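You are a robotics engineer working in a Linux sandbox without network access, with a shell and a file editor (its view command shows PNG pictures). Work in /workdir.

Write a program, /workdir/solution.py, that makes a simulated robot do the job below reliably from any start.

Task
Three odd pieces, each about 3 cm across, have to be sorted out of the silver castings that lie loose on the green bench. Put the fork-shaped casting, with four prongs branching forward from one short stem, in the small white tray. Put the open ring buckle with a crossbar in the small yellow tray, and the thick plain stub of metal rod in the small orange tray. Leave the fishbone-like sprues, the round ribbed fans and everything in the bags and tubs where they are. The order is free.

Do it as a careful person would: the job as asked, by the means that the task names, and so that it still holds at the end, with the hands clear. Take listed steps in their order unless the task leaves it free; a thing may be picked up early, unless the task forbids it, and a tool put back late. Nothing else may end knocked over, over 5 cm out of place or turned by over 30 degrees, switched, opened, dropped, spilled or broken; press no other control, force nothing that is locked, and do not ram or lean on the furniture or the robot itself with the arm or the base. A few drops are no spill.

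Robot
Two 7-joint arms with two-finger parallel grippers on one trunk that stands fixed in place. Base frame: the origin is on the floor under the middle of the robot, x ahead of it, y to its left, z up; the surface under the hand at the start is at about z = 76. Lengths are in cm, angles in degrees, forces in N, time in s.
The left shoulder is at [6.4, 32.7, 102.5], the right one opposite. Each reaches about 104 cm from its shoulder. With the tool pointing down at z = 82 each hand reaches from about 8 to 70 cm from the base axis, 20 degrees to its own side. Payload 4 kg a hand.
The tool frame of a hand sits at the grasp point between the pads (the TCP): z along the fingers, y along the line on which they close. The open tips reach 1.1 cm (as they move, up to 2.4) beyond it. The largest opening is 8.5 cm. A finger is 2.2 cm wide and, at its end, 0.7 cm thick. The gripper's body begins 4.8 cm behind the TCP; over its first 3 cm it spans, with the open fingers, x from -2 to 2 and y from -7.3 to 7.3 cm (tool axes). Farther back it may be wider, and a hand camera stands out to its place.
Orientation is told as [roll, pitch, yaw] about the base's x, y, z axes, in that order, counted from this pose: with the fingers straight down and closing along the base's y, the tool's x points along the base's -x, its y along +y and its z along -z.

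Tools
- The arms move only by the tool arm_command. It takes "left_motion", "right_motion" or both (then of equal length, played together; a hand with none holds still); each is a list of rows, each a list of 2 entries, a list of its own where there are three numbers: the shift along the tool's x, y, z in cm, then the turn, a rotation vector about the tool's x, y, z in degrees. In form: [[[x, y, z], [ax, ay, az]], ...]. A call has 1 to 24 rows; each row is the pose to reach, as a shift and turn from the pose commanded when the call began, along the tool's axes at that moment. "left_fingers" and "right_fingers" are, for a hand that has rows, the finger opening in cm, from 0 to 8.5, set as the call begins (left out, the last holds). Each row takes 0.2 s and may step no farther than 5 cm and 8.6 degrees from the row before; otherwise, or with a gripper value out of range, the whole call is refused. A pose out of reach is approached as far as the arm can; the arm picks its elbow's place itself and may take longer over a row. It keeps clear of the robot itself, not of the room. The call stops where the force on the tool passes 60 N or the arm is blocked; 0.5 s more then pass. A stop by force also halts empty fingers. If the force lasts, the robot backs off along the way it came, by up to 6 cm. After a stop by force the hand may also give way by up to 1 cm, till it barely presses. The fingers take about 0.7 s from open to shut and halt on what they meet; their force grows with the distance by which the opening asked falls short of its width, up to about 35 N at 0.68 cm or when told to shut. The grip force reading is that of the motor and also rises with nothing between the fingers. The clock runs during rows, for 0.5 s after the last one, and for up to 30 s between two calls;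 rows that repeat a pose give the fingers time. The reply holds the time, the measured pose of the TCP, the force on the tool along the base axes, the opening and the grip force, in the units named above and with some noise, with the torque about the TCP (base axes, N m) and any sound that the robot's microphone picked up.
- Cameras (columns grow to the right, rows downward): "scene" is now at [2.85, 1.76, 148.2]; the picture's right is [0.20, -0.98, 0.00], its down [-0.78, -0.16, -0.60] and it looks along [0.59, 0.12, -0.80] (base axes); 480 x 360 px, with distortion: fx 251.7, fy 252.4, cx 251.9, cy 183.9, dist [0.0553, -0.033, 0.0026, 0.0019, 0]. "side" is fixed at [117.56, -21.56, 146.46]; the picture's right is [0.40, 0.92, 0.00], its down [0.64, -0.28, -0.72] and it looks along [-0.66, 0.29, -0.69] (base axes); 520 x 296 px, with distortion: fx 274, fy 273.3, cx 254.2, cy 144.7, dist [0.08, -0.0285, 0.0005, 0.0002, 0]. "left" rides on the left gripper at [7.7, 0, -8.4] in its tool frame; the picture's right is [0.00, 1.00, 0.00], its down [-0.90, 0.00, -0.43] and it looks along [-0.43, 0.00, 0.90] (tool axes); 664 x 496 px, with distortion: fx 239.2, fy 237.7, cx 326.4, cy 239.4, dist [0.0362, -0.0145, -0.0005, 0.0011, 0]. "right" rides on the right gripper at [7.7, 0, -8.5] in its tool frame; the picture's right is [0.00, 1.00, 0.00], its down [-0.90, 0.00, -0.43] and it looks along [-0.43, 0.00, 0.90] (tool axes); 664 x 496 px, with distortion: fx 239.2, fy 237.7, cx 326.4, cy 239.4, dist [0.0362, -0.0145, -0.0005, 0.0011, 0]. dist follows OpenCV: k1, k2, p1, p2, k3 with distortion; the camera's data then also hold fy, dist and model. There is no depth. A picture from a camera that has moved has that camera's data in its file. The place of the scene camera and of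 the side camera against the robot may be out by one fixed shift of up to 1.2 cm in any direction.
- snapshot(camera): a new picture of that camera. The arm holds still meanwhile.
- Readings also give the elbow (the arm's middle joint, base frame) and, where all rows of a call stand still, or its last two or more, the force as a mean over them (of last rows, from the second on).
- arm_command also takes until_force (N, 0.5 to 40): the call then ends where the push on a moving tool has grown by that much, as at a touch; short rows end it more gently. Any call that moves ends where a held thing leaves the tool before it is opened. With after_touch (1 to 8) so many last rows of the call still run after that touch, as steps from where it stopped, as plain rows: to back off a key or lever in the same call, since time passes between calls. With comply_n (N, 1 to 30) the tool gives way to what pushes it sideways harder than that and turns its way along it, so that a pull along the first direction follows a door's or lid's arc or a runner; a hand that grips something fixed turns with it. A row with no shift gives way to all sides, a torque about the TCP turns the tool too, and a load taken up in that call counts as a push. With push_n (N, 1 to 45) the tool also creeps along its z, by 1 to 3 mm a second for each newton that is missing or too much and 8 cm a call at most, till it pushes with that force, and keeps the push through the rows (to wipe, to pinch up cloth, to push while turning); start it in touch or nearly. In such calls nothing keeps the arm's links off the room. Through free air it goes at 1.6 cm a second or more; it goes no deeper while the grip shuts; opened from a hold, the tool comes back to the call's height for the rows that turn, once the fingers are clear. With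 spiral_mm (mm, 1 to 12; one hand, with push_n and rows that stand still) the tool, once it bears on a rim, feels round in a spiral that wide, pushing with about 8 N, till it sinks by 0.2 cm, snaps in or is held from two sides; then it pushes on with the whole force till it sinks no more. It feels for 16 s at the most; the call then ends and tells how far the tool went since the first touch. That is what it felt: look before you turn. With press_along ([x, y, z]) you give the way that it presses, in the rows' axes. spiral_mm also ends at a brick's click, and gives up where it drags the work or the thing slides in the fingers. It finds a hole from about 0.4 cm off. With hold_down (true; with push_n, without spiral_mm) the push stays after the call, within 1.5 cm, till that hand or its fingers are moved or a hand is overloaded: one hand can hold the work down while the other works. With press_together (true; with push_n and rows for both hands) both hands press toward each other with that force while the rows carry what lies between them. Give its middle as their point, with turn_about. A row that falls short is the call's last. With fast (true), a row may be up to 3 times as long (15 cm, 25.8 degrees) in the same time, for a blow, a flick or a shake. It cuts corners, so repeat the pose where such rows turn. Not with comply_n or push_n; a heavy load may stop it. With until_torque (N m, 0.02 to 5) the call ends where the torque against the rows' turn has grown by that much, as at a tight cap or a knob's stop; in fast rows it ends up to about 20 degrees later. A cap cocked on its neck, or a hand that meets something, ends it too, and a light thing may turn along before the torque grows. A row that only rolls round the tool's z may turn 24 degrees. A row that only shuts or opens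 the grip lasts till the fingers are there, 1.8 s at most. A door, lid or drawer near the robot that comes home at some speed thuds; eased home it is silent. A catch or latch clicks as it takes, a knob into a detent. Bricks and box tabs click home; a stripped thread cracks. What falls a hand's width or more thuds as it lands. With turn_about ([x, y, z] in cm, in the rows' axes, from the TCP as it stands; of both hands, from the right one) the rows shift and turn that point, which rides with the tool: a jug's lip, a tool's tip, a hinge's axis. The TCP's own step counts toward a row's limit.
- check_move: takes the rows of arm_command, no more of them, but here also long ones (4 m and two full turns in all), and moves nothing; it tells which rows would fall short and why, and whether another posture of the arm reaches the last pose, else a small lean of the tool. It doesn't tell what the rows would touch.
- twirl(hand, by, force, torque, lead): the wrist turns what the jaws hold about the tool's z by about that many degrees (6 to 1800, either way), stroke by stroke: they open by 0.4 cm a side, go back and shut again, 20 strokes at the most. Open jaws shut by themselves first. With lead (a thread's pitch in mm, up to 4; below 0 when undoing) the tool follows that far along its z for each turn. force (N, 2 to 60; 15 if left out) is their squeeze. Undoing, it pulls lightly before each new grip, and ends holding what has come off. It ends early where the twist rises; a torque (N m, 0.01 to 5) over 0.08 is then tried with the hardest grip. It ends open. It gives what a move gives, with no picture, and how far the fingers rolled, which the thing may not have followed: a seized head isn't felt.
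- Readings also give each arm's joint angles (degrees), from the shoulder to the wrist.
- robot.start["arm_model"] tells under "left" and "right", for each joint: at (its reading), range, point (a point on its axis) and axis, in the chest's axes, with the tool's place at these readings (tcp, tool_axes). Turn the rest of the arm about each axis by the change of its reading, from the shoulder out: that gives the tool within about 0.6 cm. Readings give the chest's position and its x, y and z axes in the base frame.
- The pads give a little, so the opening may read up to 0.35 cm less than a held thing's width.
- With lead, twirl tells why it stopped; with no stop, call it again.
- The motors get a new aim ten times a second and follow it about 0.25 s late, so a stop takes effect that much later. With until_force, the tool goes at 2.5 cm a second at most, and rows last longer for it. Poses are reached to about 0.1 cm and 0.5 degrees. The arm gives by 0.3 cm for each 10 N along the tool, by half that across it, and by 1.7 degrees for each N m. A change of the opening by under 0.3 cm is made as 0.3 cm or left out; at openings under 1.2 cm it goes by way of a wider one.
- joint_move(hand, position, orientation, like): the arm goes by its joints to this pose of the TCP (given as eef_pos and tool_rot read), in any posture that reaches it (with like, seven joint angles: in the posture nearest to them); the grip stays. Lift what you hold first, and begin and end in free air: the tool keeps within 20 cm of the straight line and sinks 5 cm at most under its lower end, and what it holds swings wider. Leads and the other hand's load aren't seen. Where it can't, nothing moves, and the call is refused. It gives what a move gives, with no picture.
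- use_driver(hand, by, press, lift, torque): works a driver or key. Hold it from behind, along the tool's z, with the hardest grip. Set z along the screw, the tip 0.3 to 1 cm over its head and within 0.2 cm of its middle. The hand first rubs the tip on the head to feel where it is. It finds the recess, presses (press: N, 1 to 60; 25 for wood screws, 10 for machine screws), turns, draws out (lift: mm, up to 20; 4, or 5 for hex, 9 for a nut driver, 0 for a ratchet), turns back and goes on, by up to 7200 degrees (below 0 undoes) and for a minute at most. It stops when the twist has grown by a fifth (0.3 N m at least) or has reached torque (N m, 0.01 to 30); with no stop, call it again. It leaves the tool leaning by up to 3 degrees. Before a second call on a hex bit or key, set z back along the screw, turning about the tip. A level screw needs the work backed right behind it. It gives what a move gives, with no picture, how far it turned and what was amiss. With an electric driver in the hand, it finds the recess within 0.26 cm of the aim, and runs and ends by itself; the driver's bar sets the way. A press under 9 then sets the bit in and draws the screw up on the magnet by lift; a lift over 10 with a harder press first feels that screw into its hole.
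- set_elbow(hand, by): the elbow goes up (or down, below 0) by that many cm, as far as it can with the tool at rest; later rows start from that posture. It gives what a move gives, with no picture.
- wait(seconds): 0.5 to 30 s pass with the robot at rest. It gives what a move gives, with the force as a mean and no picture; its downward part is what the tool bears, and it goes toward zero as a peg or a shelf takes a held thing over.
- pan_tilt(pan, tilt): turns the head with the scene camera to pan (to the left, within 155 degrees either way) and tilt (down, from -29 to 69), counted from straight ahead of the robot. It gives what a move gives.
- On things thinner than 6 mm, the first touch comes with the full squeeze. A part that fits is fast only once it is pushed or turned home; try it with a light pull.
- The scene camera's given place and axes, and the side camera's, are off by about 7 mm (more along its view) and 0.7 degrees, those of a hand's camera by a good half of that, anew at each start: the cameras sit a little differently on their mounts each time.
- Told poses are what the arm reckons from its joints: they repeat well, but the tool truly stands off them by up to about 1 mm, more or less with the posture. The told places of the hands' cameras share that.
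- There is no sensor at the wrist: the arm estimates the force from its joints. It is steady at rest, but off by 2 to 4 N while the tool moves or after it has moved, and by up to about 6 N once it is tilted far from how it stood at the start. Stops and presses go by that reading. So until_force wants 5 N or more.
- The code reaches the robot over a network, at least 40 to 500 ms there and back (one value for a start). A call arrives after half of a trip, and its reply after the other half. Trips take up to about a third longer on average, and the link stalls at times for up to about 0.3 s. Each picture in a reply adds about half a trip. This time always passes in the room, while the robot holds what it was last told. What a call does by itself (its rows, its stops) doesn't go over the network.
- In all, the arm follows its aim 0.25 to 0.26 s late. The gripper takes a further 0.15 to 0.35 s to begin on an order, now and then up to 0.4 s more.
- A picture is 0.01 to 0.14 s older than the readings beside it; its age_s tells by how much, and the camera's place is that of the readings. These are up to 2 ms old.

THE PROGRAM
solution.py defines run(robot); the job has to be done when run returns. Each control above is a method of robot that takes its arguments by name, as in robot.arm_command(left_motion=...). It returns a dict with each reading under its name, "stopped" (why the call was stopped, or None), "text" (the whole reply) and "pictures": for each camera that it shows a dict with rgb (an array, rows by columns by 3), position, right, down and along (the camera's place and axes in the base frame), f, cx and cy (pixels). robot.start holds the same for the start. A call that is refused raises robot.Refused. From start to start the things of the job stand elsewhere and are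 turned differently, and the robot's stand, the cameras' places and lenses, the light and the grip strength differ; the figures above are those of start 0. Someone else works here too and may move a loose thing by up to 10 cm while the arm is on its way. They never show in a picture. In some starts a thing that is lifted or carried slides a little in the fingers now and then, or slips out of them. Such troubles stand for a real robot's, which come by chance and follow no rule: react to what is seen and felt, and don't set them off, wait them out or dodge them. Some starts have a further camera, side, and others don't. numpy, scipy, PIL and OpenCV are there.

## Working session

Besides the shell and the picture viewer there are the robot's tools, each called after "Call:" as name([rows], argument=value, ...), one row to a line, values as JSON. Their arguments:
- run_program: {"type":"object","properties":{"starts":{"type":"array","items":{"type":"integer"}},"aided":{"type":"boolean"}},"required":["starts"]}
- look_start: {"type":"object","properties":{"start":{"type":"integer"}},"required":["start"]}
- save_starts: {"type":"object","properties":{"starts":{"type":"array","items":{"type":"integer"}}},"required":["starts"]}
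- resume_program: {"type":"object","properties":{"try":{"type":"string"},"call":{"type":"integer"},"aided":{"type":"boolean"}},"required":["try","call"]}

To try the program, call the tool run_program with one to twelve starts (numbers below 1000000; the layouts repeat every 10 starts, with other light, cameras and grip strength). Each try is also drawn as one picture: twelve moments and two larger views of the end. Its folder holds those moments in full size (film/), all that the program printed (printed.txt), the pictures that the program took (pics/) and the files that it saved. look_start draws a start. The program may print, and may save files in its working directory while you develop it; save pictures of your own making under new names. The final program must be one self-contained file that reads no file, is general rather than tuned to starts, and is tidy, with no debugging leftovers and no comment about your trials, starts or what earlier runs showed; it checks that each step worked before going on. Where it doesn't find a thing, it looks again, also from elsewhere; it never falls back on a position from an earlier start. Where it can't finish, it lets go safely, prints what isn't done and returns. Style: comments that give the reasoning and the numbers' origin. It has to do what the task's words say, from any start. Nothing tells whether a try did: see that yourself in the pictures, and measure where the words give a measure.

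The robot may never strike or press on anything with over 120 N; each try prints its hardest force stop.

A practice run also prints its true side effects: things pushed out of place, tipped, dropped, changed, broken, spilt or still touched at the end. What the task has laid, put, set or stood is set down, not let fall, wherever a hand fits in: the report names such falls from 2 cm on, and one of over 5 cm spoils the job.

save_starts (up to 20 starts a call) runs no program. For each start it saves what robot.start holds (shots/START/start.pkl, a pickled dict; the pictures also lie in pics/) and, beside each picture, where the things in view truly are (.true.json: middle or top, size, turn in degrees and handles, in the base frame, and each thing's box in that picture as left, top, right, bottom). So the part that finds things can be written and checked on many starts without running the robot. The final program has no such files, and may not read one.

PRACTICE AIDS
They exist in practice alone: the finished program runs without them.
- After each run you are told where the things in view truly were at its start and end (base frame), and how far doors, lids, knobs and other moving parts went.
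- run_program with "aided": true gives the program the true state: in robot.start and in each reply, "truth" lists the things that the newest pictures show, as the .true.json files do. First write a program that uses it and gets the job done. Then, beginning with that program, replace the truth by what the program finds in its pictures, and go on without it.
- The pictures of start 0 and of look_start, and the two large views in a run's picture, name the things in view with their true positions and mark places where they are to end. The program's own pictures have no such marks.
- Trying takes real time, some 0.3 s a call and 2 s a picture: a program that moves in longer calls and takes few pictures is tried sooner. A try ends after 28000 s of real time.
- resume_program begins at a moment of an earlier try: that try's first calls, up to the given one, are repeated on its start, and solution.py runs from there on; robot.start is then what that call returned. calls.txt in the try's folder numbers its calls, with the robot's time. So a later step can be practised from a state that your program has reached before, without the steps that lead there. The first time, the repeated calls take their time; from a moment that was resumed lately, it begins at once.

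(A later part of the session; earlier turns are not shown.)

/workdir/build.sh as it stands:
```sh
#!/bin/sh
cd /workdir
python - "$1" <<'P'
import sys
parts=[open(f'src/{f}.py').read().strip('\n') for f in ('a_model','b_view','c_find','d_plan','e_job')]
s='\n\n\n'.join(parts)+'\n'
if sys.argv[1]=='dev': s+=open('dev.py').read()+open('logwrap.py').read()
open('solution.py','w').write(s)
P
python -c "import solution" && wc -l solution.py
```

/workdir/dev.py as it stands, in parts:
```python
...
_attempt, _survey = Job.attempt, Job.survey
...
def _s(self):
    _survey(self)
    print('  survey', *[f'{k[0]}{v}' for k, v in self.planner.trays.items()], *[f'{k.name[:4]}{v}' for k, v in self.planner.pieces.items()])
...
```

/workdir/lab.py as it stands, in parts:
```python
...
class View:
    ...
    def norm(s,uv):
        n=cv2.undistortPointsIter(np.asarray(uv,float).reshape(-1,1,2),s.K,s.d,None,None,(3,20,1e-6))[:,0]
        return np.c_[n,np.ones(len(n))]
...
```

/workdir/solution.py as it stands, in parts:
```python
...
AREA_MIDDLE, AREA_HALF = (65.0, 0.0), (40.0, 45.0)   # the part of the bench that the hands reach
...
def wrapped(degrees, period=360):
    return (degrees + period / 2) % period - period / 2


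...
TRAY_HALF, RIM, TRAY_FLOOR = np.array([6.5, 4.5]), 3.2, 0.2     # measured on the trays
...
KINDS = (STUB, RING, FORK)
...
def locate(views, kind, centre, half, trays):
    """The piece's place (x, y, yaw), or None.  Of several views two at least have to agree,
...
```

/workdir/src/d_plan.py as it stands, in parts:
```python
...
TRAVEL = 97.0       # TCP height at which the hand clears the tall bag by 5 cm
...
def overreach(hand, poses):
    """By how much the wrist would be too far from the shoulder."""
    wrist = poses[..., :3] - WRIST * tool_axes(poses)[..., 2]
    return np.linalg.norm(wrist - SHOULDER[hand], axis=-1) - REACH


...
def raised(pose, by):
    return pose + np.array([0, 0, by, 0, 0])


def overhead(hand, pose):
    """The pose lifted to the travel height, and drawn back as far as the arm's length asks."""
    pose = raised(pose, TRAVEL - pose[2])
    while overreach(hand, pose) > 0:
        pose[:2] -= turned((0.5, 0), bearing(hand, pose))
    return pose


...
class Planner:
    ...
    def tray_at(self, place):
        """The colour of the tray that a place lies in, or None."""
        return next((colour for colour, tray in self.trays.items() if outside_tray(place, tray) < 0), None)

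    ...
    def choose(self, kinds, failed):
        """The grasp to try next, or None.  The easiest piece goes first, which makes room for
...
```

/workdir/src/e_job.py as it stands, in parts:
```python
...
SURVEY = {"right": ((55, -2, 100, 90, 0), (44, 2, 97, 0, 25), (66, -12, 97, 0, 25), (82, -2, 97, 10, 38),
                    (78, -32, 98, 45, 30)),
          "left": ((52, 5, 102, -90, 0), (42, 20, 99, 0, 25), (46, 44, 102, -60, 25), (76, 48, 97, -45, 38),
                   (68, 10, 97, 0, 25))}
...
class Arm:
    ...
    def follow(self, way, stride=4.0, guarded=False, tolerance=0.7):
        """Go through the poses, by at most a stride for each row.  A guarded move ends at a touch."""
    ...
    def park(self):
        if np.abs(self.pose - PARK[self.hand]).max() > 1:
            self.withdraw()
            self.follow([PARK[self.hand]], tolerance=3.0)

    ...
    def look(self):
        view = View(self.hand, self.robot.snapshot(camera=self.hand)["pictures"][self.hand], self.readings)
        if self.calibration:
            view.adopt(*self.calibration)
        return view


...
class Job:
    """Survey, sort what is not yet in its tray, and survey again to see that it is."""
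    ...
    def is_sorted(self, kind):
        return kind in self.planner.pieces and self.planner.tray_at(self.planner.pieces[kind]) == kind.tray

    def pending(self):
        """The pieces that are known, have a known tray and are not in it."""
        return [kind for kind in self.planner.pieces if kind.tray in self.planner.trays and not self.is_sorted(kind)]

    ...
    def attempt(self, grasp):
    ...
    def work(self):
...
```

```bash
cd /workdir && cat src/c_find.py
```

```text
# ---------------------------------------------------------------- the trays

TRAY_HALF, RIM, TRAY_FLOOR = np.array([6.5, 4.5]), 3.2, 0.2     # measured on the trays


def outside_box(points, place, half):
    """Level distance outside a rectangle at a place (x, y, yaw); negative inside."""
    excess = np.abs(turned(points[..., :2] - place[:2], -place[2])) - half
    return np.maximum(excess[..., 0], excess[..., 1])


def outside_tray(points, tray):
    return outside_box(points, tray, TRAY_HALF)


def tray_likeness(view, colour):
    """How much each pixel looks like a white tray, or else like a yellow or orange one.
    Red may be saturated in the picture, so the tint is taken from green and blue."""
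    red, green, blue = view.tone.transpose(2, 0, 1)
    if colour == "white":       # without the bags' blue tint; its red is 1.1, or 0.4 in the hand's shadow
        return np.clip((red - 0.1) / 0.7, 0, 1) * np.clip(3 - np.abs(blue - green) / 0.05, 0, 1)
    return (green - blue > 0.25) & (red > 0.3)


def find_tray(views, colour, centre, half, taken=()):
    """The tray (x, y, yaw) whose outline best fits its colour at the height of the rim, or None."""
    grid = plane(centre, np.add(half, 8), 0.25, BENCH + RIM)
    seen = np.array([view.sample(view.clear, grid) > 0.99 for view in views])
    likeness = np.array([view.sample(tray_likeness(view, colour), grid) for view in views])
    votes = ((likeness - 0.5) * seen).sum(axis=0) / np.maximum(seen.sum(axis=0), 1)
    for other in taken:
        votes[outside_tray(grid, other) < 0.3] = -0.5

    def weights(points, tray):
        edge = outside_tray(points, tray)
        inside, lip, band = edge < 0, (edge < 0) & (edge > -0.8), (edge > 0) & (edge < 1.0)
        return (inside / inside.sum() + lip / lip.sum()) / 2 - band / band.sum()

    around, yaws = plane((0, 0), 10, 0.25, 0), np.arange(0, 180, 3)
    scores = [cv2.filter2D(votes.astype(np.float32), -1, weights(around, np.array([0, 0, yaw])),
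                           borderType=cv2.BORDER_CONSTANT)[32:-32, 32:-32] for yaw in yaws]
    k, i, j = np.unravel_index(np.argmax(scores), np.shape(scores))
    tray = np.r_[grid[i + 32, j + 32, :2], yaws[k]]
    # Trays reach 0.7 of what their visible part could; bags, gloves and tubs stay under 0.45.
    possible = (np.abs(weights(grid, tray)) * seen.any(axis=0)).sum() / 2
    return tray if scores[k][i, j] > max(0.55 * possible, 0.38) else None


def find_trays(views):
    """The trays that the views show, by colour.  Of the two warm ones the redder is orange."""
    def redness(tray):
        grid = plane(tray, 3, 0.5, BENCH + RIM)
        return np.median(np.concatenate([v.sample(v.tone, grid)[v.sample(v.clear, grid) > 0.99] @ [1, -1, 0] for v in views]))

    trays = {}
    white = find_tray(views, "white", AREA_MIDDLE, AREA_HALF)
    if white is not None:
        trays["white"] = white
    first = find_tray(views, "warm", AREA_MIDDLE, AREA_HALF)
    second = None if first is None else find_tray(views, "warm", AREA_MIDDLE, AREA_HALF, [first])
    if second is not None:
        trays["yellow"], trays["orange"] = sorted([first, second], key=redness)
    return trays


# ---------------------------------------------------------------- the pieces

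@dataclass(frozen=True)
class Grip:
    """A way to pinch a piece, in the piece's own axes (x is its long axis)."""
    turn: float         # direction in which the fingers close
    width: float        # that the fingers read when they hold it
    span: float         # that the open fingers have to clear
    along: float        # where on the long axis the pads meet it
    cost: float         # how unwilling we are to use it with upright fingers
    per_pitch: float    # and the more so for each degree of pitch


@dataclass(frozen=True)
class Kind:
    """One of the wanted pieces."""
    name: str
    tray: str
    size: tuple         # length and width
    top: float          # height of what is seen of it
    least: float        # correlation with its drawing that clutter seldom reaches
    squeeze: float      # by how much less than its width the fingers are asked to close
    strokes: tuple      # its drawing from above: lines as (points, width)
    grips: tuple

    @property
    def half(self):
        return np.array(self.size) / 2


def mirrored(*strokes):
    return strokes + tuple((tuple((x, -y) for x, y in points), width) for points, width in strokes)


# The sizes are measured in close pictures and between the fingers.
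STUB = Kind("rod stub", "orange", (3.0, 0.9), 0.65, 0.85, 0.7,
            tuple((((-1.4, y), (1.4, y)), 0.12) for y in np.linspace(-0.34, 0.34, 10)),
            (Grip(90, 0.9, 0.9, 0, 0, 0.03), Grip(0, 3.0, 3.0, 0, 1.0, 0.06),
             Grip(65, 0.9, 2.0, 0, 1.0, 0.05), Grip(115, 0.9, 2.0, 0, 1.0, 0.05)))    # the pads turn it square
RING = Kind("ring buckle", "yellow", (2.4, 2.1), 0.2, 0.65, 0.3,
            ((tuple((1.09 * np.cos(a), 0.95 * np.sin(a)) for a in np.linspace(0, 2 * np.pi, 25)), 0.22),
             (((-1.1, 0), (0, 0.13), (1.1, 0)), 0.14)),
            (Grip(0, 2.35, 2.4, 0, 0, 0.1), Grip(90, 1.72, 2.0, 0, 1.0, 0.1)))
FORK = Kind("fork", "white", (2.6, 1.9), 0.2, 0.68, 0.3,
            ((((1.25, 0), (0.3, 0)), 0.22),) + mirrored(
                (((0.35, 0), (0.2, 0.35), (-0.1, 0.58), (-0.63, 0.76)), 0.12), (((-0.63, 0.76),) * 2, 0.34),
                (((0.3, 0), (-0.2, 0.19), (-1.05, 0.27)), 0.12), (((-1.05, 0.27),) * 2, 0.34)),
            (Grip(0, 2.5, 2.6, 0.05, 0, 0.1), Grip(90, 1.8, 1.9, -0.6, 1.0, 0.3)))
KINDS = (STUB, RING, FORK)
MARGIN = 1.8            # half the side of a pattern: the piece with some bare ground


@functools.lru_cache(None)
def pattern(kind, yaw, step):
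    """A piece as it shows in a top view with pixels of that step."""
    half, fine = round(MARGIN / step), 5
    image = np.zeros(((2 * half + 1) * fine,) * 2, np.uint8)
    for points, width in kind.strokes:
        pixels = (turned(points, yaw)[:, ::-1] / step + half + 0.5) * fine - 0.5
        cv2.polylines(image, [np.round(pixels * 16).astype(np.int32)], False, 255, round(width / step * fine), shift=4)
    small = cv2.resize(image.astype(np.float32), (2 * half + 1,) * 2, interpolation=cv2.INTER_AREA)
    return cv2.GaussianBlur(small, (0, 0), 0.06 / step)


def peaks(view, image, kind, centre, half, step, yaws, count):
    """The places (score, x, y, yaw) where the image, seen from above, is most like the piece."""
    grid = plane(centre, np.add(half, MARGIN), step, BENCH + kind.top)
    top, clear = view.sample(image, grid), view.sample(view.clear, grid) > 0.99
    if clear.sum() * step ** 2 < 4:
        return []
    top[~clear] = np.percentile(top[clear], 30)
    scores = np.array([cv2.matchTemplate(top, pattern(kind, yaw % 360, step), cv2.TM_CCOEFF_NORMED) for yaw in yaws])
    border = round(MARGIN / step)
    places, best, found = grid[border:-border, border:-border, :2], scores.max(axis=0), []
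    best[~clear[border:-border, border:-border]] = 0
    for _ in range(count):
        i, j = np.unravel_index(best.argmax(), best.shape)
        found.append((best[i, j], *places[i, j], yaws[scores[:, i, j].argmax()]))
        best[np.abs(places - places[i, j]).max(axis=-1) < 2] = 0
    return found


def matches(view, image, kind, centre, half):
    """Search coarsely, then finely.  Gives the score, the place (x, y, yaw), the contrast of the
    metal to the ground round it, and the share of that ground that is bare bench."""
    for coarse, x, y, yaw in peaks(view, image, kind, centre, half, 0.15, range(0, 360, 15), 4):
        if coarse > 0.45:
            for score, x, y, yaw in peaks(view, image, kind, (x, y), 0.24, 0.04, range(yaw - 12, yaw + 13, 2), 1):
                grid, drawn = plane((x, y), MARGIN, 0.04, BENCH + kind.top), pattern(kind, yaw % 360, 0.04)
                clear, tone = view.sample(view.clear, grid) > 0.99, view.sample(view.tone.min(axis=2), grid)
                metal, ground = clear & (drawn > 170), clear & (drawn < 0.1)
                if metal.sum() > 0.6 * (drawn > 170).sum() and ground.any():
                    yield (score, np.array([x, y, yaw]), tone[metal].mean() - tone[ground].mean(),
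                           view.sample(view.bare, grid)[ground].mean())


def sightings(view, kind, centre, half, trays):
    """Where the view shows the piece lying by itself, as rows of (score, x, y, yaw)."""
    # The weakest channel is high on silver and low on green, yellow and orange.
    silver = view.rgb.min(axis=2)
    for score, place, contrast, bare in matches(view, silver, kind, centre, half):
        # A streak has too little contrast; what lies in a bag or a tub has no bench round it.
        alone = bare > 0.3 or any(outside_tray(place, tray) < -0.8 for tray in trays.values())
        if score > kind.least and contrast > 0.2 and alone:
            yield score, *place
    # Against white, silver is the darker, and its highlights cost it about 0.2 of its score.
    if kind.tray == "white" and "white" in trays:
        for score, place, contrast, _ in matches(view, 255 - silver, kind, trays["white"], TRAY_HALF[0]):
            sought = (np.abs(place[:2] - centre[:2]) < half).all() and outside_tray(place, trays["white"]) < -1.2
            if score + 0.2 > kind.least and contrast < -0.1 and sought:
                yield score + 0.2, *place


def locate(views, kind, centre, half, trays):
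    """The piece's place (x, y, yaw), or None.  Of several views two at least have to agree,
    which a likeness at another height than the bench's does not survive."""
    rows = np.array([row for view in views for row in sightings(view, kind, centre, half, trays)]).reshape(-1, 4)
    agree = (distance.cdist(rows[:, 1:3], rows[:, 1:3]) < 0.7) & (np.abs(wrapped(rows[:, 3:] - rows[:, 3], 180)) < 20)
    support = agree @ (rows[:, 0] - kind.least) * (agree.sum(axis=1) >= min(2, len(views)))
    if not support.any():
        return None
    group = rows[agree[support.argmax()]]
    return np.r_[np.median(group[:, 1:3], axis=0), group[group[:, 0].argmax(), 3]]
```

```bash
cd /workdir && cat src/d_plan.py
```

```text
# ---------------------------------------------------------------- free space

class Room:
    """The space over the bench, without the trays and the pieces, which may move.

    There is no depth, but a point is surely free where a camera sees bare bench behind it.
    What is left over holds every obstacle, and the more besides the higher up it is."""

    STEP, HEIGHT = 0.5, 15.0        # the tallest bag stands about 14 cm high

    def __init__(self, views, trays, pieces):
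        grid = plane(AREA_MIDDLE, AREA_HALF, self.STEP, BENCH)
        heights = np.arange(self.STEP / 2, self.HEIGHT, self.STEP)
        self.corner = grid[0, 0] + [0, 0, heights[0]]
        free = np.any([self.seen_through(view, grid, heights, trays, pieces) for view in views], axis=0)
        share = free[..., 0].mean(axis=1)
        edge = np.flatnonzero(share[:share.argmax()] < 0.1).max(initial=0) + 2
        for tray in trays.values():
            free |= (outside_tray(grid, tray) < 0.5)[..., None] & (heights < RIM + 1)
        # Between the bench's edge and the robot there is free air, but no footing.
        free[:edge] = False
        self.footing = ndimage.distance_transform_edt(free[..., 0]) * self.STEP
        free[:edge] = True
        # Nothing floats, and a bag's side overhangs by about 45 degrees at the most.
        for k in range(1, len(heights)):
            free[..., k] |= ndimage.minimum_filter(free[..., k - 1], 3)
        inside, outside = ndimage.distance_transform_edt(~free), ndimage.distance_transform_edt(free)
        self.distance = np.where(free, outside - 0.5, 0.5 - inside) * self.STEP

    @staticmethod
    def seen_through(view, grid, heights, trays, pieces):
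        """The cells that one view shows to be free."""
        ground = plane(AREA_MIDDLE, (60, 70), 0.25, BENCH)
        foot, above = view.position[:2], view.position[2] - BENCH

        def at_height(z):
            return foot + (ground[..., :2] - foot) * (above - z) / above

        def disc(width):
            return cv2.getStructuringElement(cv2.MORPH_ELLIPSE, (round(width / 0.5) * 2 + 1,) * 2)

        bare = (view.sample(view.bare, ground) > 0.5).astype(np.uint8)
        for kind, place in pieces.items():
            bare[outside_box(at_height(kind.top / 2), place, kind.half) < 0.4] = 1
        # The gaps between heaped castings are no room for a finger, but they show that
        # nothing tall stands there.
        low = cv2.morphologyEx(bare, cv2.MORPH_OPEN, disc(1.5))
        high = cv2.morphologyEx(bare, cv2.MORPH_CLOSE, disc(4.0))
        for tray in trays.values():
            high[outside_tray(at_height(RIM), tray) < 0.5] = 1
        high &= view.sample(view.clear, ground) > 0.99
        layers = []
        for z in heights:
            hits = foot + (grid[..., :2] - foot) * above / (above - z)
            cells = ((hits - ground[0, 0, :2]) / 0.25).astype(np.float32)
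            layers.append(cv2.remap(low if z < RIM else high, cells[..., 1], cells[..., 0], cv2.INTER_NEAREST))
        return np.stack(layers, -1) > 0

    def lookup(self, table, points):
        cells = np.moveaxis((points - self.corner) / self.STEP, -1, 0)[:table.ndim]
        return ndimage.map_coordinates(table, cells, order=1, mode="nearest")

    def clearance(self, points):
        """Distance from each point to the nearest obstacle; negative inside."""
        return self.lookup(self.distance, points) + np.maximum(points[..., 2] - BENCH - self.HEIGHT, 0)

    def bare_round(self, points):
        """How far the bench beneath each point is bare."""
        return self.lookup(self.footing, points)


# ---------------------------------------------------------------- planning

PLAY = 0.8          # the open fingers clear a piece by half of this on each side
PRESS = 0.25        # a 2 mm wire is caught only if the fingertips bear on the bench
STAND_OFF = 4.7     # takes the fingertips from the bench to 1 cm over the trays' rims
CARRY = RIM + 0.7   # height of a carried piece: a slip is then only a short fall
TRAVEL = 97.0       # TCP height at which the hand clears the tall bag by 5 cm
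SWING = 135         # the heading that the wrist allows, either way from the arm's direction


@functools.lru_cache(None)
def hand_points(opening):
    """Points all over the hand, closest together on the pads."""
    spacings = [0.6] * 2 + [1.1] * 4 + [2.0] * 4
    return np.concatenate([box_points(*box, spacing) for box, spacing in zip(gripper_boxes(opening), spacings)])


def bearing(hand, poses):
    """The direction from the shoulder to the hand."""
    offset = poses[..., :2] - SHOULDER[hand][:2]
    return np.degrees(np.arctan2(offset[..., 1], offset[..., 0]))


def overreach(hand, poses):
    """By how much the wrist would be too far from the shoulder."""
    wrist = poses[..., :3] - WRIST * tool_axes(poses)[..., 2]
    return np.linalg.norm(wrist - SHOULDER[hand], axis=-1) - REACH


def feasible(hand, poses):
    return (overreach(hand, poses) <= 0) & (np.abs(poses[..., 3] - bearing(hand, poses)) <= SWING)


def raised(pose, by):
    return pose + np.array([0, 0, by, 0, 0])


def overhead(hand, pose):
    """The pose lifted to the travel height, and drawn back as far as the arm's length asks."""
    pose = raised(pose, TRAVEL - pose[2])
    while overreach(hand, pose) > 0:
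        pose[:2] -= turned((0.5, 0), bearing(hand, pose))
    return pose


def lowest(poses, points):
    """The height over the bench of the lowest of some points that ride with the tool."""
    return in_base(poses, points)[..., 2].min(axis=-1) - BENCH


def tip_edge(opening):
    return np.array([[-PAD, 0, fingertip(opening)], [PAD, 0, fingertip(opening)]])


@dataclass
class Grasp:
    """One hand's way to take a piece from a place."""
    hand: str
    kind: Kind
    grip: Grip
    shift: float
    place: np.ndarray
    pose: np.ndarray

    @property
    def opening(self):
        return self.grip.span + PLAY

    @property
    def corners(self):
        """The corners of the held piece, in the tool frame."""
        x, y = self.kind.half
        corners = np.array(list(itertools.product((-x, x), (-y, y), (0, self.kind.top))))
        corners[:, :2] = turned(corners[:, :2], self.place[2]) + self.place[:2]
        corners[:, 2] += BENCH + lowest(self.pose, tip_edge(self.grip.width))
        return (corners - self.pose[:3]) @ tool_axes(self.pose)

    def piece_at(self, poses):
        return in_base(poses, self.corners).mean(axis=-2)

    def at_height(self, poses, height):
        """The poses, moved up or down till the piece or a fingertip is at that height."""
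        poses = np.array(poses)
        poses[..., 2] += height - lowest(poses, np.r_[self.corners, tip_edge(self.grip.width)])
        return poses


class Planner:
    """Chooses grasps, set-down poses and the ways between them from what is known of the bench.
    All wishes are weighed as costs; 1 is about as bad as 10 degrees of pitch on a thin piece."""

    def __init__(self, views, trays, pieces):
        self.trays, self.pieces = trays, pieces
        self.room = Room(views, trays, pieces)

    def tray_at(self, place):
        """The colour of the tray that a place lies in, or None."""
        return next((colour for colour, tray in self.trays.items() if outside_tray(place, tray) < 0), None)

    def crowding(self, kind, poses, opening):
        """For each pose, the cost of the hand's nearness to other things than the piece."""
        points = in_base(poses, hand_points(round(opening, 1)))
        height, hull = points[..., 2] - BENCH, self.room.clearance(points)
        # The trays' walls slope in, so that they fill a band 0.8 cm wide.
        gaps = [np.maximum(np.abs(outside_tray(points, tray) + 0.4) - 0.4, height - RIM) for tray in self.trays.values()]
        gaps += [np.maximum(outside_box(points, place, other.half), height - other.top - 0.3)
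                 for other, place in self.pieces.items() if other is not kind]
        known, low = np.min(gaps, axis=(0, -1)), np.where(height < RIM, hull, np.inf).min(axis=-1)
        # A tray or a piece is surely met; the Room is an upper bound, and high up a loose one.
        return (np.interp(known, (-0.4, 0.1, 0.8), (40, 4, 0)) + np.interp(low, (-3, 0.7), (20, 0))
                + np.interp(hull.min(axis=-1), (-2.5, 1.5), (3, 0)))

    def grasp(self, hand, kind, grip, heading, pitch, shift):
        """The grasp with that grip and pitch whose heading lies nearest to the one given.
        The shift moves the piece from the pads' middle toward one of their edges."""
        place = self.pieces[kind]
        pose = np.r_[0, 0, 0, heading + wrapped(place[2] + grip.turn + 90 - heading, 180), pitch]
        # Pitched pads reach down to the piece only near their lower corner, the nearer the
        # thinner the piece is.
        from_corner = min(PAD, 0.15 + 0.25 * kind.top / np.tan(np.radians(max(abs(pitch), 1))))
        contact = tool_axes(pose) @ [np.sign(pitch) * (from_corner - PAD) + shift, 0, fingertip(grip.width)]
        pose[:2] = place[:2] + turned((grip.along, 0), place[2]) - contact[:2]
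        pose[2] = (TRAY_FLOOR if self.tray_at(place) else 0) - PRESS - lowest(pose, tip_edge(grip.span + PLAY))
        return Grasp(hand, kind, grip, shift, place, pose)

    def grasps(self, hand, kind):
        """For each grip and each of its two headings, the best (cost, grasp)."""
        variants = [(pitch, 0) for pitch in range(-12, 41, 2)] + [(0, shift) for shift in (-0.7, -0.35, 0.35, 0.7)]
        for grip, side in itertools.product(kind.grips, (-90, 90)):
            heading = bearing(hand, self.pieces[kind]) + side
            options = [self.grasp(hand, kind, grip, heading, *variant) for variant in variants]
            options = [option for option in options if feasible(hand, option.pose)]
            if options:
                poses = np.array([option.pose for option in options])
                descent = np.array([raised(poses, by) for by in (0, STAND_OFF, 10)])
                costs = self.crowding(kind, descent, grip.span + PLAY).max(axis=0) + grip.cost
                costs += [grip.per_pitch * abs(option.pose[4]) + 2 * option.shift ** 2 for option in options]
                yield costs.min(), options[costs.argmin()]

    def set_down(self, grasp):
        """The best (cost, pose) to set the held piece on its tray's floor; the cost is infinite
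        where the hand cannot reach the tray."""
        tray = self.trays[grasp.kind.tray]
        spots = np.array(list(itertools.product((-3, -1.5, 0, 1.5, 3), (-1, 0, 1))))
        headings, pitches = grasp.pose[3] + np.arange(-180, 181, 12), np.arange(-12, 45, 2)
        turns = np.array([[(0, 0, 0, heading, pitch) for pitch in pitches] for heading in headings], float)
        turns = grasp.at_height(turns, TRAY_FLOOR)
        turns[..., :2] -= grasp.piece_at(turns)[..., :2]
        poses = np.array([turns + np.r_[tray[:2] + turned(spot, tray[2]), 0, 0, 0] for spot in spots])
        # The piece lies flat as long as the pitch stays as it was, and safest in the middle.
        costs = (np.abs(poses - grasp.pose)[..., 3:] @ [0.004, 0.05] + 0.25 * np.linalg.norm(spots, axis=1)[:, None, None])
        costs[~feasible(grasp.hand, poses)] = np.inf
        # For each spot and heading, only the cheapest pitch is held against the surroundings.
        poses = np.take_along_axis(poses, costs.argmin(axis=2)[..., None, None], 2).reshape(-1, 5)
        costs = costs.min(axis=2).ravel()
        within = np.isfinite(costs)
        if within.any():
            costs[within] += self.crowding(grasp.kind, poses[within], grasp.grip.width + PLAY)
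        return costs.min(), poses[costs.argmin()]

    def carry(self, grasp, start, goal):
        """The best (cost, poses) of a family of level curves.  It keeps the piece over bare
        bench, where it can be taken up again if it slips."""
        steps = int(max(np.linalg.norm(goal[:2] - start[:2]) / 1.8, abs(goal[3] - start[3]) / 6, 2)) + 1
        t, sideways, ways = np.linspace(0, 1, steps + 1), turned(goal[:2] - start[:2], 90), []
        for bow, wave, early in itertools.product(np.linspace(-0.45, 0.45, 11), (-0.08, 0, 0.08), (-0.9, 0, 0.9)):
            way = start + t[:, None] * (goal - start)
            way[:, :2] += (bow * np.sin(np.pi * t) + wave * np.sin(2 * np.pi * t))[:, None] * sideways
            way[:, 3:] += (early * t * (1 - t))[:, None] * (goal - start)[3:]
            ways.append(way)
        ways = grasp.at_height(ways, CARRY)
        piece = grasp.piece_at(ways)
        # A falling piece bounces some centimetres on.
        risk = np.maximum(1 - self.room.bare_round(piece) / 5, 0)
        for colour, tray in self.trays.items():
            near = np.clip(1 - outside_tray(piece, tray) / 3, 0, 1)
            risk = risk * (1 - near) if colour == grasp.kind.tray else np.maximum(risk, near)
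        lengths = np.linalg.norm(np.diff(piece, axis=1), axis=-1)
        crowding = self.crowding(grasp.kind, ways, grasp.grip.width)
        costs = ((lengths * (0.03 + 0.15 * risk[:, 1:])).sum(axis=1) + 2 * (crowding.max(axis=1) + crowding.mean(axis=1))
                 + 20 * np.maximum(overreach(grasp.hand, ways).max(axis=1) - 1, 0))
        return costs.min(), ways[costs.argmin()]

    def choose(self, kinds, failed):
        """The grasp to try next, or None.  The easiest piece goes first, which makes room for
        the others; a grasp that has failed on a piece as it now lies is put off."""
        options = []
        for kind, hand in itertools.product(kinds, HANDS):
            for cost, grasp in self.grasps(hand, kind):
                cost += 3 * sum(old.hand == hand and old.kind is kind and abs(old.pose[3] - grasp.pose[3]) < 20
                                and np.linalg.norm(old.place[:2] - grasp.place[:2]) < 2 for old in failed)
                further, goal = self.set_down(grasp)
                if np.isfinite(further):
                    options.append((cost + further, grasp, goal))
        short_list = sorted(options, key=lambda option: option[0])[:4]
        totals = [cost + self.carry(grasp, grasp.pose, goal)[0] / 2 for cost, grasp, goal in short_list]
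        return short_list[np.argmin(totals)][1] if totals else None
```

```bash
cd /workdir && cat src/e_job.py dev.py logwrap.py
```

```text
# ---------------------------------------------------------------- motion

TOUCH = 8           # N; twice the error of the force reading while the arm moves

# Where each arm waits, and joint angles for that place with the elbow up and the wrist
# near the middle of its range.
PARK = {"left": (34, 46, 106, -45, 0), "right": (34, -46, 106, 45, 0)}
POSTURE = (-25, 1, 0, 103, 0, 76, 70)

# Views from above the work area and from round it; at 25 degrees of pitch the camera
# looks straight down.  The turned ones show the calibration the mount's errors.
SURVEY = {"right": ((55, -2, 100, 90, 0), (44, 2, 97, 0, 25), (66, -12, 97, 0, 25), (82, -2, 97, 10, 38),
                    (78, -32, 98, 45, 30)),
          "left": ((52, 5, 102, -90, 0), (42, 20, 99, 0, 25), (46, 44, 102, -60, 25), (76, 48, 97, -45, 38),
                   (68, 10, 97, 0, 25))}


class Setback(Exception):
    """A step has not worked.  The job goes on from a new look."""


class Arm:
    """One arm with its hand and camera."""

    def __init__(self, robot, hand):
        self.robot, self.hand, self.readings = robot, hand, robot.start
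        self.asked = OPEN
        self.calibration = None

    @property
    def pose(self):
        position, axes = tool_frame(self.readings, self.hand)
        ahead = bearing(self.hand, position)
        heading = np.degrees(np.arctan2(axes[1, 0], axes[0, 0]))
        return np.r_[position, ahead + wrapped(heading - ahead), np.degrees(np.arcsin(axes[2, 0]))]

    @property
    def width(self):
        return self.readings[self.hand + "_grip_width"]

    @property
    def holds(self):
        """Something keeps the fingers from closing as far as they were asked to."""
        return self.readings[self.hand + "_grasp_force"] > 4 and self.width > self.asked + 0.05

    def command(self, rows, **options):
        try:
            self.readings = self.robot.arm_command(**{self.hand + "_motion": rows}, **options)
        except self.robot.Refused as refusal:
            raise Setback(str(refusal)) from None

    def follow(self, way, stride=4.0, guarded=False, tolerance=0.7):
        """Go through the poses, by at most a stride for each row.  A guarded move ends at a touch."""
        poses = [self.pose]
        for goal in np.array(way, float):
            change = goal - poses[-1]
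            steps = int(max(np.linalg.norm(change[:3]) / stride, np.linalg.norm(change[3:]) / 7.5)) + 1
            poses += list(np.linspace(poses[-1], goal, steps + 1)[1:])
        for first in range(1, len(poses), 24):
            part = np.array(poses[first:first + 24])
            position, axes = tool_frame(self.readings, self.hand)
            turns = Rotation.from_matrix(axes.T @ tool_axes(part)).as_rotvec(degrees=True)
            rows = np.stack([(part[:, :3] - position) @ axes, turns], axis=1).tolist()
            self.command(rows, **({"until_force": TOUCH} if guarded else {}))
            miss = self.pose - part[-1]
            if np.linalg.norm(miss[:3]) > tolerance or np.linalg.norm(miss[3:]) > 4:
                raise Setback(self.readings["stopped"] or f"the {self.hand} hand fell short of its pose")

    def grip(self, opening):
        """Set the fingers, and wait till they are there or bear on something: they may start late."""
        self.asked = float(opening)
        still = [[[0, 0, 0], [0, 0, 0]]]
        self.command(still, **{self.hand + "_fingers": self.asked})
        for _ in range(3):
            before = self.width
            if abs(before - opening) < 0.08:
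                break
            self.command(still * 2)
            if abs(self.width - before) < 0.05:
                break

    def withdraw(self):
        """Straight up out of whatever the fingers are among, and on to the travel height."""
        pose = self.pose
        if pose[2] < TRAVEL - 1:
            clear = raised(pose, max(STAND_OFF - lowest(pose, tip_edge(self.width)), 0))
            self.follow([clear, overhead(self.hand, pose)], stride=3.0, tolerance=3.0)

    def park(self):
        if np.abs(self.pose - PARK[self.hand]).max() > 1:
            self.withdraw()
            self.follow([PARK[self.hand]], tolerance=3.0)

    def unwind(self):
        """To the waiting place by the joints, for a posture that leaves the wrist its whole swing."""
        pose = np.array(PARK[self.hand], float)
        angles = Rotation.from_matrix(tool_axes(pose) @ TOOL_AT_ZERO).as_euler("xyz", degrees=True)
        try:
            self.readings = self.robot.joint_move(hand=self.hand, position=pose[:3].tolist(),
                                                  orientation=angles.tolist(), like=list(POSTURE))
        except self.robot.Refused:
            self.park()

    def look(self):
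        view = View(self.hand, self.robot.snapshot(camera=self.hand)["pictures"][self.hand], self.readings)
        if self.calibration:
            view.adopt(*self.calibration)
        return view


# ---------------------------------------------------------------- the job

class Job:
    """Survey, sort what is not yet in its tray, and survey again to see that it is."""

    SURVEYS = 4         # one to begin, one to check, two for surprises
    TRIES = 12          # between two surveys

    def __init__(self, robot):
        self.robot = robot
        self.arms = {hand: Arm(robot, hand) for hand in HANDS}
        self.planner = None
        self.failed = []

    def use(self, hand):
        """The arm of that side, with the other one out of its way."""
        for arm in self.arms.values():
            if arm.hand != hand:
                arm.park()
        return self.arms[hand]

    def is_sorted(self, kind):
        return kind in self.planner.pieces and self.planner.tray_at(self.planner.pieces[kind]) == kind.tray

    def pending(self):
        """The pieces that are known, have a known tray and are not in it."""
        return [kind for kind in self.planner.pieces if kind.tray in self.planner.trays and not self.is_sorted(kind)]

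    def survey(self):
        """Photograph the bench with both hands, and find everything anew."""
        first = self.planner is None
        views = [View(hand, self.robot.start["pictures"][hand], self.robot.start) for hand in HANDS if first]
        for arm in self.arms.values():
            if not first:
                arm.park()
            arm.unwind()
        for hand, poses in SURVEY.items():
            arm = self.use(hand)
            if arm.asked != OPEN:
                arm.grip(OPEN)
            for pose in poses:
                arm.follow([pose], tolerance=3.0)
                views.append(arm.look())
        if first:
            for hand, error in calibrate(views).items():
                own = [view for view in views if view.hand == hand]
                self.arms[hand].calibration = error, bench_colour(own)
                for view in own:
                    view.adopt(*self.arms[hand].calibration)
        trays = find_trays(views)
        places = {kind: locate(views, kind, AREA_MIDDLE, AREA_HALF, trays) for kind in KINDS}
        self.planner = Planner(views, trays, {kind: place for kind, place in places.items() if place is not None})

    def find_tray_again(self, views, colour):
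        """Update a tray's place from new views; it may have been moved by 10 cm."""
        trays = self.planner.trays
        tray = find_tray(views, colour, trays[colour], 11, [trays[other] for other in trays if other != colour])
        if tray is not None:
            trays[colour] = tray
        return tray is not None

    def look_round(self, arm, kind, spot):
        """Look down on a spot from two sides, for a piece that is not where it was thought to be."""
        arm.withdraw()
        ahead, views = bearing(arm.hand, spot), []
        for side in (-6, 6):
            arm.follow([overhead(arm.hand, np.r_[spot[:2] + turned((-7, side), ahead), 0, ahead, 25])], tolerance=3.0)
            views.append(arm.look())
        for colour in self.planner.trays:
            self.find_tray_again(views, colour)
        for other in KINDS:
            place = locate(views, other, spot, 20, self.planner.trays)
            if place is not None:
                self.planner.pieces[other] = place
            elif other is kind:
                self.planner.pieces.pop(kind, None)

    def pick(self, arm, grasp):
        """Take the piece, after a last look from close by.  Returns the grasp as it was made."""
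        kind, planner = grasp.kind, self.planner
        stand_off = raised(grasp.pose, STAND_OFF)
        arm.follow([overhead(arm.hand, stand_off)], tolerance=1.5)
        arm.grip(4.5)                           # wide enough for the camera to see the whole piece
        gap = planner.room.clearance(in_base(stand_off, hand_points(4.5))).min()
        arm.follow([stand_off], stride=3.0, guarded=gap < 0.5)
        place = locate([arm.look()], kind, grasp.place, 1.5, planner.trays)
        if place is None or abs(wrapped(place[2] - grasp.place[2], 180)) > 15:
            raise Setback("it does not lie as it did")
        planner.pieces[kind] = place
        grasp = planner.grasp(arm.hand, kind, grasp.grip, *grasp.pose[3:], grasp.shift)
        arm.grip(grasp.opening)
        arm.follow([raised(grasp.pose, STAND_OFF - 0.8), raised(grasp.pose, 0.8)], stride=1.0, guarded=True)
        arm.follow([grasp.pose], stride=0.3, guarded=True)
        arm.grip(grasp.grip.width - kind.squeeze)
        if not arm.holds:
            raise Setback("the fingers closed on nothing")
        return grasp

    def deliver(self, arm, grasp):
        """Carry the held piece to its tray and set it down."""
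        planner, colour = self.planner, grasp.kind.tray
        arm.follow([grasp.at_height(arm.pose, CARRY + PRESS)], stride=1.0)
        for _ in range(3):
            if not arm.holds:
                raise Setback("it slipped out of the fingers")
            expected = planner.trays[colour]
            cost, goal = planner.set_down(grasp)
            if not np.isfinite(cost):
                raise Setback(f"the {colour} tray is out of this hand's reach")
            arm.follow(planner.carry(grasp, arm.pose, goal)[1][1:], stride=3.0)
            if not self.find_tray_again([arm.look()], colour):
                raise Setback(f"the {colour} tray is not where it was")
            shift = planner.trays[colour] - expected
            if arm.holds and np.linalg.norm(shift[:2]) < 1.0 and abs(wrapped(shift[2], 180)) < 10:
                # A piece that has slid in the fingers meets the floor early.
                arm.follow([raised(goal, 0.8), goal], stride=0.5, guarded=True, tolerance=1.5)
                arm.grip(grasp.grip.width + PLAY)
                arm.follow([raised(goal, STAND_OFF)], stride=1.5)
                place = locate([arm.look()], grasp.kind, grasp.piece_at(goal), 4, planner.trays)
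                if place is None or planner.tray_at(place) != colour:
                    raise Setback("it is not to be seen in its tray")
                planner.pieces[grasp.kind] = place
                return
        raise Setback(f"the {colour} tray does not keep its place")

    def let_go(self, arm, grasp):
        """Free the fingers.  A piece that they still hold is first put back where it lay."""
        if arm.holds:
            with contextlib.suppress(Setback):
                arm.follow([grasp.at_height(arm.pose, CARRY)], stride=1.0)
                arm.follow(self.planner.carry(grasp, arm.pose, grasp.pose)[1][1:], stride=3.0)
            with contextlib.suppress(Setback):
                arm.follow([grasp.at_height(arm.pose, 0)], stride=0.5, guarded=True)
        arm.grip(max(grasp.opening, arm.width))

    def attempt(self, grasp):
        arm = self.use(grasp.hand)
        try:
            grasp = self.pick(arm, grasp)
            self.deliver(arm, grasp)
            print(f"{grasp.kind.name}: set down in the {grasp.kind.tray} tray")
        except Setback as setback:
            print(f"{grasp.kind.name}: {setback}")
            self.failed.append(grasp)
            self.let_go(arm, grasp)
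            self.look_round(arm, grasp.kind, arm.pose)
        arm.withdraw()

    def work(self):
        self.survey()
        for _ in range(self.SURVEYS - 1):
            for _ in range(self.TRIES):
                grasp = self.planner.choose(self.pending(), self.failed)
                if grasp is None:
                    break
                self.attempt(grasp)
            self.survey()
            if all(map(self.is_sorted, KINDS)):
                return


def run(robot):
    job = Job(robot)
    job.work()
    for arm in job.arms.values():
        arm.park()
    for kind in KINDS:
        print(f"{kind.name}: {'is' if job.is_sorted(kind) else 'NOT DONE, is not'} in the {kind.tray} tray")


# ---- development only ----
np.set_printoptions(suppress=True, precision=1, linewidth=200)
_attempt, _survey = Job.attempt, Job.survey
def _a(self, g):
    print(f"  t{max(a.readings['time_s'] for a in self.arms.values()):.0f}", g.kind.name, g.hand, 'turn', g.grip.turn, g.place, g.pose[3:])
    _attempt(self, g)
def _s(self):
    _survey(self)
    print('  survey', *[f'{k[0]}{v}' for k, v in self.planner.trays.items()], *[f'{k.name[:4]}{v}' for k, v in self.planner.pieces.items()])
Job.attempt, Job.survey = _a, _s


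# ---- development only: record every call ----
_run = run
def run(robot):
    import pickle, time
    log = [('start', {}, robot.start, 0)]
    class Tap:
        start = robot.start
        Refused = robot.Refused
        def __getattr__(self, name):
            def call(**kw):
                t = time.time()
                r = getattr(robot, name)(**kw)
                log.append((name, kw, r, time.time() - t))
                return r
            return call
    t0 = time.time()
    try:
        _run(Tap())
    finally:
        print('real', round(time.time() - t0), 'in calls', round(sum(l[3] for l in log)), 'calls', len(log))
        pickle.dump(log, open('log.pkl', 'wb'))
```

```bash
cd /workdir && python - <<'P'
import re
p='src/d_plan.py'; s=open(p).read()
s=s.replace('''def overhead(hand, pose):
    """The pose lifted to the travel height, and drawn back as far as the arm's length asks."""
    pose = raised(pose, TRAVEL - pose[2])
    while''','''def overhead(hand, pose):
    """The pose lifted to the travel height at least, and drawn back as far as the arm's length asks."""
    pose = raised(pose, max(TRAVEL - pose[2], 0))
    while''')
open(p,'w').write(s)

p='src/e_job.py'; s=open(p).read()
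s=s.replace('''    SURVEYS = 4         # one to begin, one to check, two for surprises
    TRIES = 12          # between two surveys
''','''    # Each survey looks from other places: one to begin, one to check, the rest for surprises.
    SURVEY_SHIFTS = ((0, 0), (0, 0), (-3, 4), (3, -4), (-4, -3))
    TRIES = 10          # between two surveys
''')
s=s.replace('''        return kind in self.planner.pieces and self.planner.tray_at(self.planner.pieces[kind]) == kind.tray
''','''        place = self.planner and self.planner.pieces.get(kind)
        return place is not None and self.planner.tray_at(place) == kind.tray
''')
s=s.replace('''    def survey(self):
        """Photograph the bench with both hands, and find everything anew."""
        first = self.planner is None
''','''    def find_piece(self, views, kind, centre, half, trays):
        """The piece's place, or None.  One that has been sorted is looked for in its tray first."""
        if self.is_sorted(kind) and kind.tray in trays:
            place = locate(views, kind, trays[kind.tray], TRAY_HALF[0], trays)
            if place is not None:
                return place
        return locate(views, kind, centre, half, trays)

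    def survey(self, shift):
        """Photograph the bench with both hands, and find everything anew."""
        first = self.planner is None
''')
s=s.replace('''                arm.follow([pose], tolerance=3.0)
                views.append(arm.look())
        if first:''','''                pose = np.add(pose, (*shift, 0, 0, 0))
                arm.follow([overhead(hand, pose) if any(shift) else pose], tolerance=3.0)
                views.append(arm.look())
        if first:''')
s=s.replace('''places = {kind: locate(views, kind, AREA_MIDDLE, AREA_HALF, trays) for kind in KINDS}''','''places = {kind: self.find_piece(views, kind, AREA_MIDDLE, AREA_HALF, trays) for kind in KINDS}''')
s=s.replace('''            place = locate(views, other, spot, 20, self.planner.trays)
''','''            place = self.find_piece(views, other, spot, 20, self.planner.trays)
''')
s=s.replace('''        if place is None or abs(wrapped(place[2] - grasp.place[2], 180)) > 15:
''','''        if place is None and any(grasp.repeats(old) for old in self.failed):
            place = grasp.place                 # seen there anew since; from here something hides it
        if place is None or abs(wrapped(place[2] - grasp.place[2], 180)) > 15:
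''')
old=s[s.index('    def work(self):'):]
s=s.replace(old,'''    def work(self):
        for shift in self.SURVEY_SHIFTS:
            try:
                self.survey(shift)
                if all(map(self.is_sorted, KINDS)) or shift is self.SURVEY_SHIFTS[-1]:
                    return
                for _ in range(self.TRIES):
                    grasp = self.planner.choose(self.pending(), self.failed)
                    if grasp is None:
                        break
                    self.attempt(grasp)
            except Setback as setback:
                print(f"interrupted: {setback}")


def run(robot):
    job = Job(robot)
    job.work()
    for arm in job.arms.values():
        with contextlib.suppress(Setback):
            arm.park()
    for kind in KINDS:
        print(f"{kind.name}: {'is' if job.is_sorted(kind) else 'NOT DONE, is not seen'} in the {kind.tray} tray")
''')
open(p,'w').write(s)

p='src/d_plan.py'; s=open(p).read()
s=s.replace('''    def piece_at(self, poses):''','''    def repeats(self, other):
        """Both are meant for the same piece at the same place."""
        return self.kind is other.kind and np.linalg.norm(self.place[:2] - other.place[:2]) < 1.5

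    def piece_at(self, poses):''')
s=s.replace('''                cost += 3 * sum(old.hand == hand and old.kind is kind and abs(old.pose[3] - grasp.pose[3]) < 20
                                and np.linalg.norm(old.place[:2] - grasp.place[:2]) < 2 for old in failed)
''','''                cost += 3 * sum(grasp.repeats(old) and old.hand == hand and abs(old.pose[3] - grasp.pose[3]) < 20
                                for old in failed)
''')
open(p,'w').write(s)
s=open('dev.py').read()
s=s.replace('def _s(self):\n    _survey(self)','def _s(self, shift):\n    _survey(self, shift)')
open('dev.py','w').write(s)
P
./build.sh dev && cat t18.py && python - <<'P'
import sys; sys.path.insert(0,'/workdir')
from solution import *
for h,ps in SURVEY.items():
    for p in ps: print(h,p,round(float(overreach(h,np.array(p,float))),1))
P
```

```text
1053 solution.py
import time,pickle,sys,os
for f in('a_model','b_view','c_find','d_plan'): exec(open(f'src/{f}.py').read())
from data import *
np.set_printoptions(suppress=True,linewidth=220,precision=1)
K={'stub':STUB,'ring':RING,'fork':FORK}; F=pickle.load(open('found.pkl','rb')); ims=[]
for f in SETS[:10]:
    V,T=survey_views(f,globals()); tr,P=F[f]; PP={K[n]:p for n,p in P.items()}
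    pl=Planner(V,tr,PP); R=pl.room
    solid=R.distance<0; top=np.where(solid.any(-1),solid.shape[-1]-solid[...,::-1].argmax(-1),0)*.5
    im=cv2.applyColorMap((top/15*255).astype(np.uint8),cv2.COLORMAP_TURBO)//2; im[top==0]=0
    S=4; im=cv2.resize(im,None,fx=S,fy=S,interpolation=cv2.INTER_NEAREST)
    g=cv2.resize(plane(AREA_MIDDLE,AREA_HALF,.5,BENCH),None,fx=S,fy=S)
    px=lambda p:np.round((p[...,1::-1]-R.corner[1::-1])*2*S+S/2).astype(np.int32)
    for t in tr.values(): im[np.abs(outside_tray(g,t))<.1]=255
    print(f)
    for n,k in K.items():
        im[(np.abs(turned(g[...,:2]-P[n][:2],-P[n][2]))<k.half).all(-1)]=200
        t=time.time(); O=[]
        for h in HANDS:
            for c,G in pl.grasps(h,k):
                s=pl.set_down(G)
                if np.isfinite(s[0]): O.append((c+s[0],c,G,*s))
        O.sort(key=lambda o:o[0]); t1=time.time()
        tot,c,G,cs,sp=O[0]; cc,way=pl.carry(G,G.pose,sp)
        print(' ',n,f'{t1-t:.1f}s {time.time()-t1:.1f}s',G.hand,'turn',G.grip.turn,G.pose,f'cost {c:.1f} crowd {pl.crowding(k,G.pose,G.opening):.1f} | set',sp,f'{cs:.1f} crowd {pl.crowding(k,sp,G.opening):.1f} | carry {cc:.1f} crowd {pl.crowding(k,way,G.opening).max():.1f}','next',[(o[2].hand[0],o[2].grip.turn,int(o[2].pose[4]),round(float(o[0]),1)) for o in O[1:3]])
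        col={'stub':(0,140,255),'ring':(0,255,255),'fork':(255,255,255)}[n]
        cv2.polylines(im,[px(G.piece_at(way))],False,col,1)
        for q in (G.pose,sp):
            for b in gripper_boxes(G.opening)[[0,1,6,7,9]]:
                cv2.polylines(im,[cv2.convexHull(px(in_base(q,box_points(*b,9))))],True,col,1)
    ims.append(im[::-1,::-1][60:-20,110:-130])
cv2.imwrite('view/m.png',np.vstack([np.hstack(ims[:3]),np.hstack(ims[3:6])])); cv2.imwrite('view/m2.png',np.vstack([np.hstack(ims[6:8]),np.hstack(ims[8:10])]))
right (55, -2, 100, 90, 0) -6.9
right (44, 2, 97, 0, 25) -23.0
right (66, -12, 97, 0, 25) -15.4
right (82, -2, 97, 10, 38) -5.2
right (78, -32, 98, 45, 30) -5.7
left (52, 5, 102, -90, 0) -9.6
left (42, 20, 99, 0, 25) -35.5
left (46, 44, 102, -60, 25) -22.7
left (76, 48, 97, -45, 38) -5.4
left (68, 10, 97, 0, 25) -12.9
```

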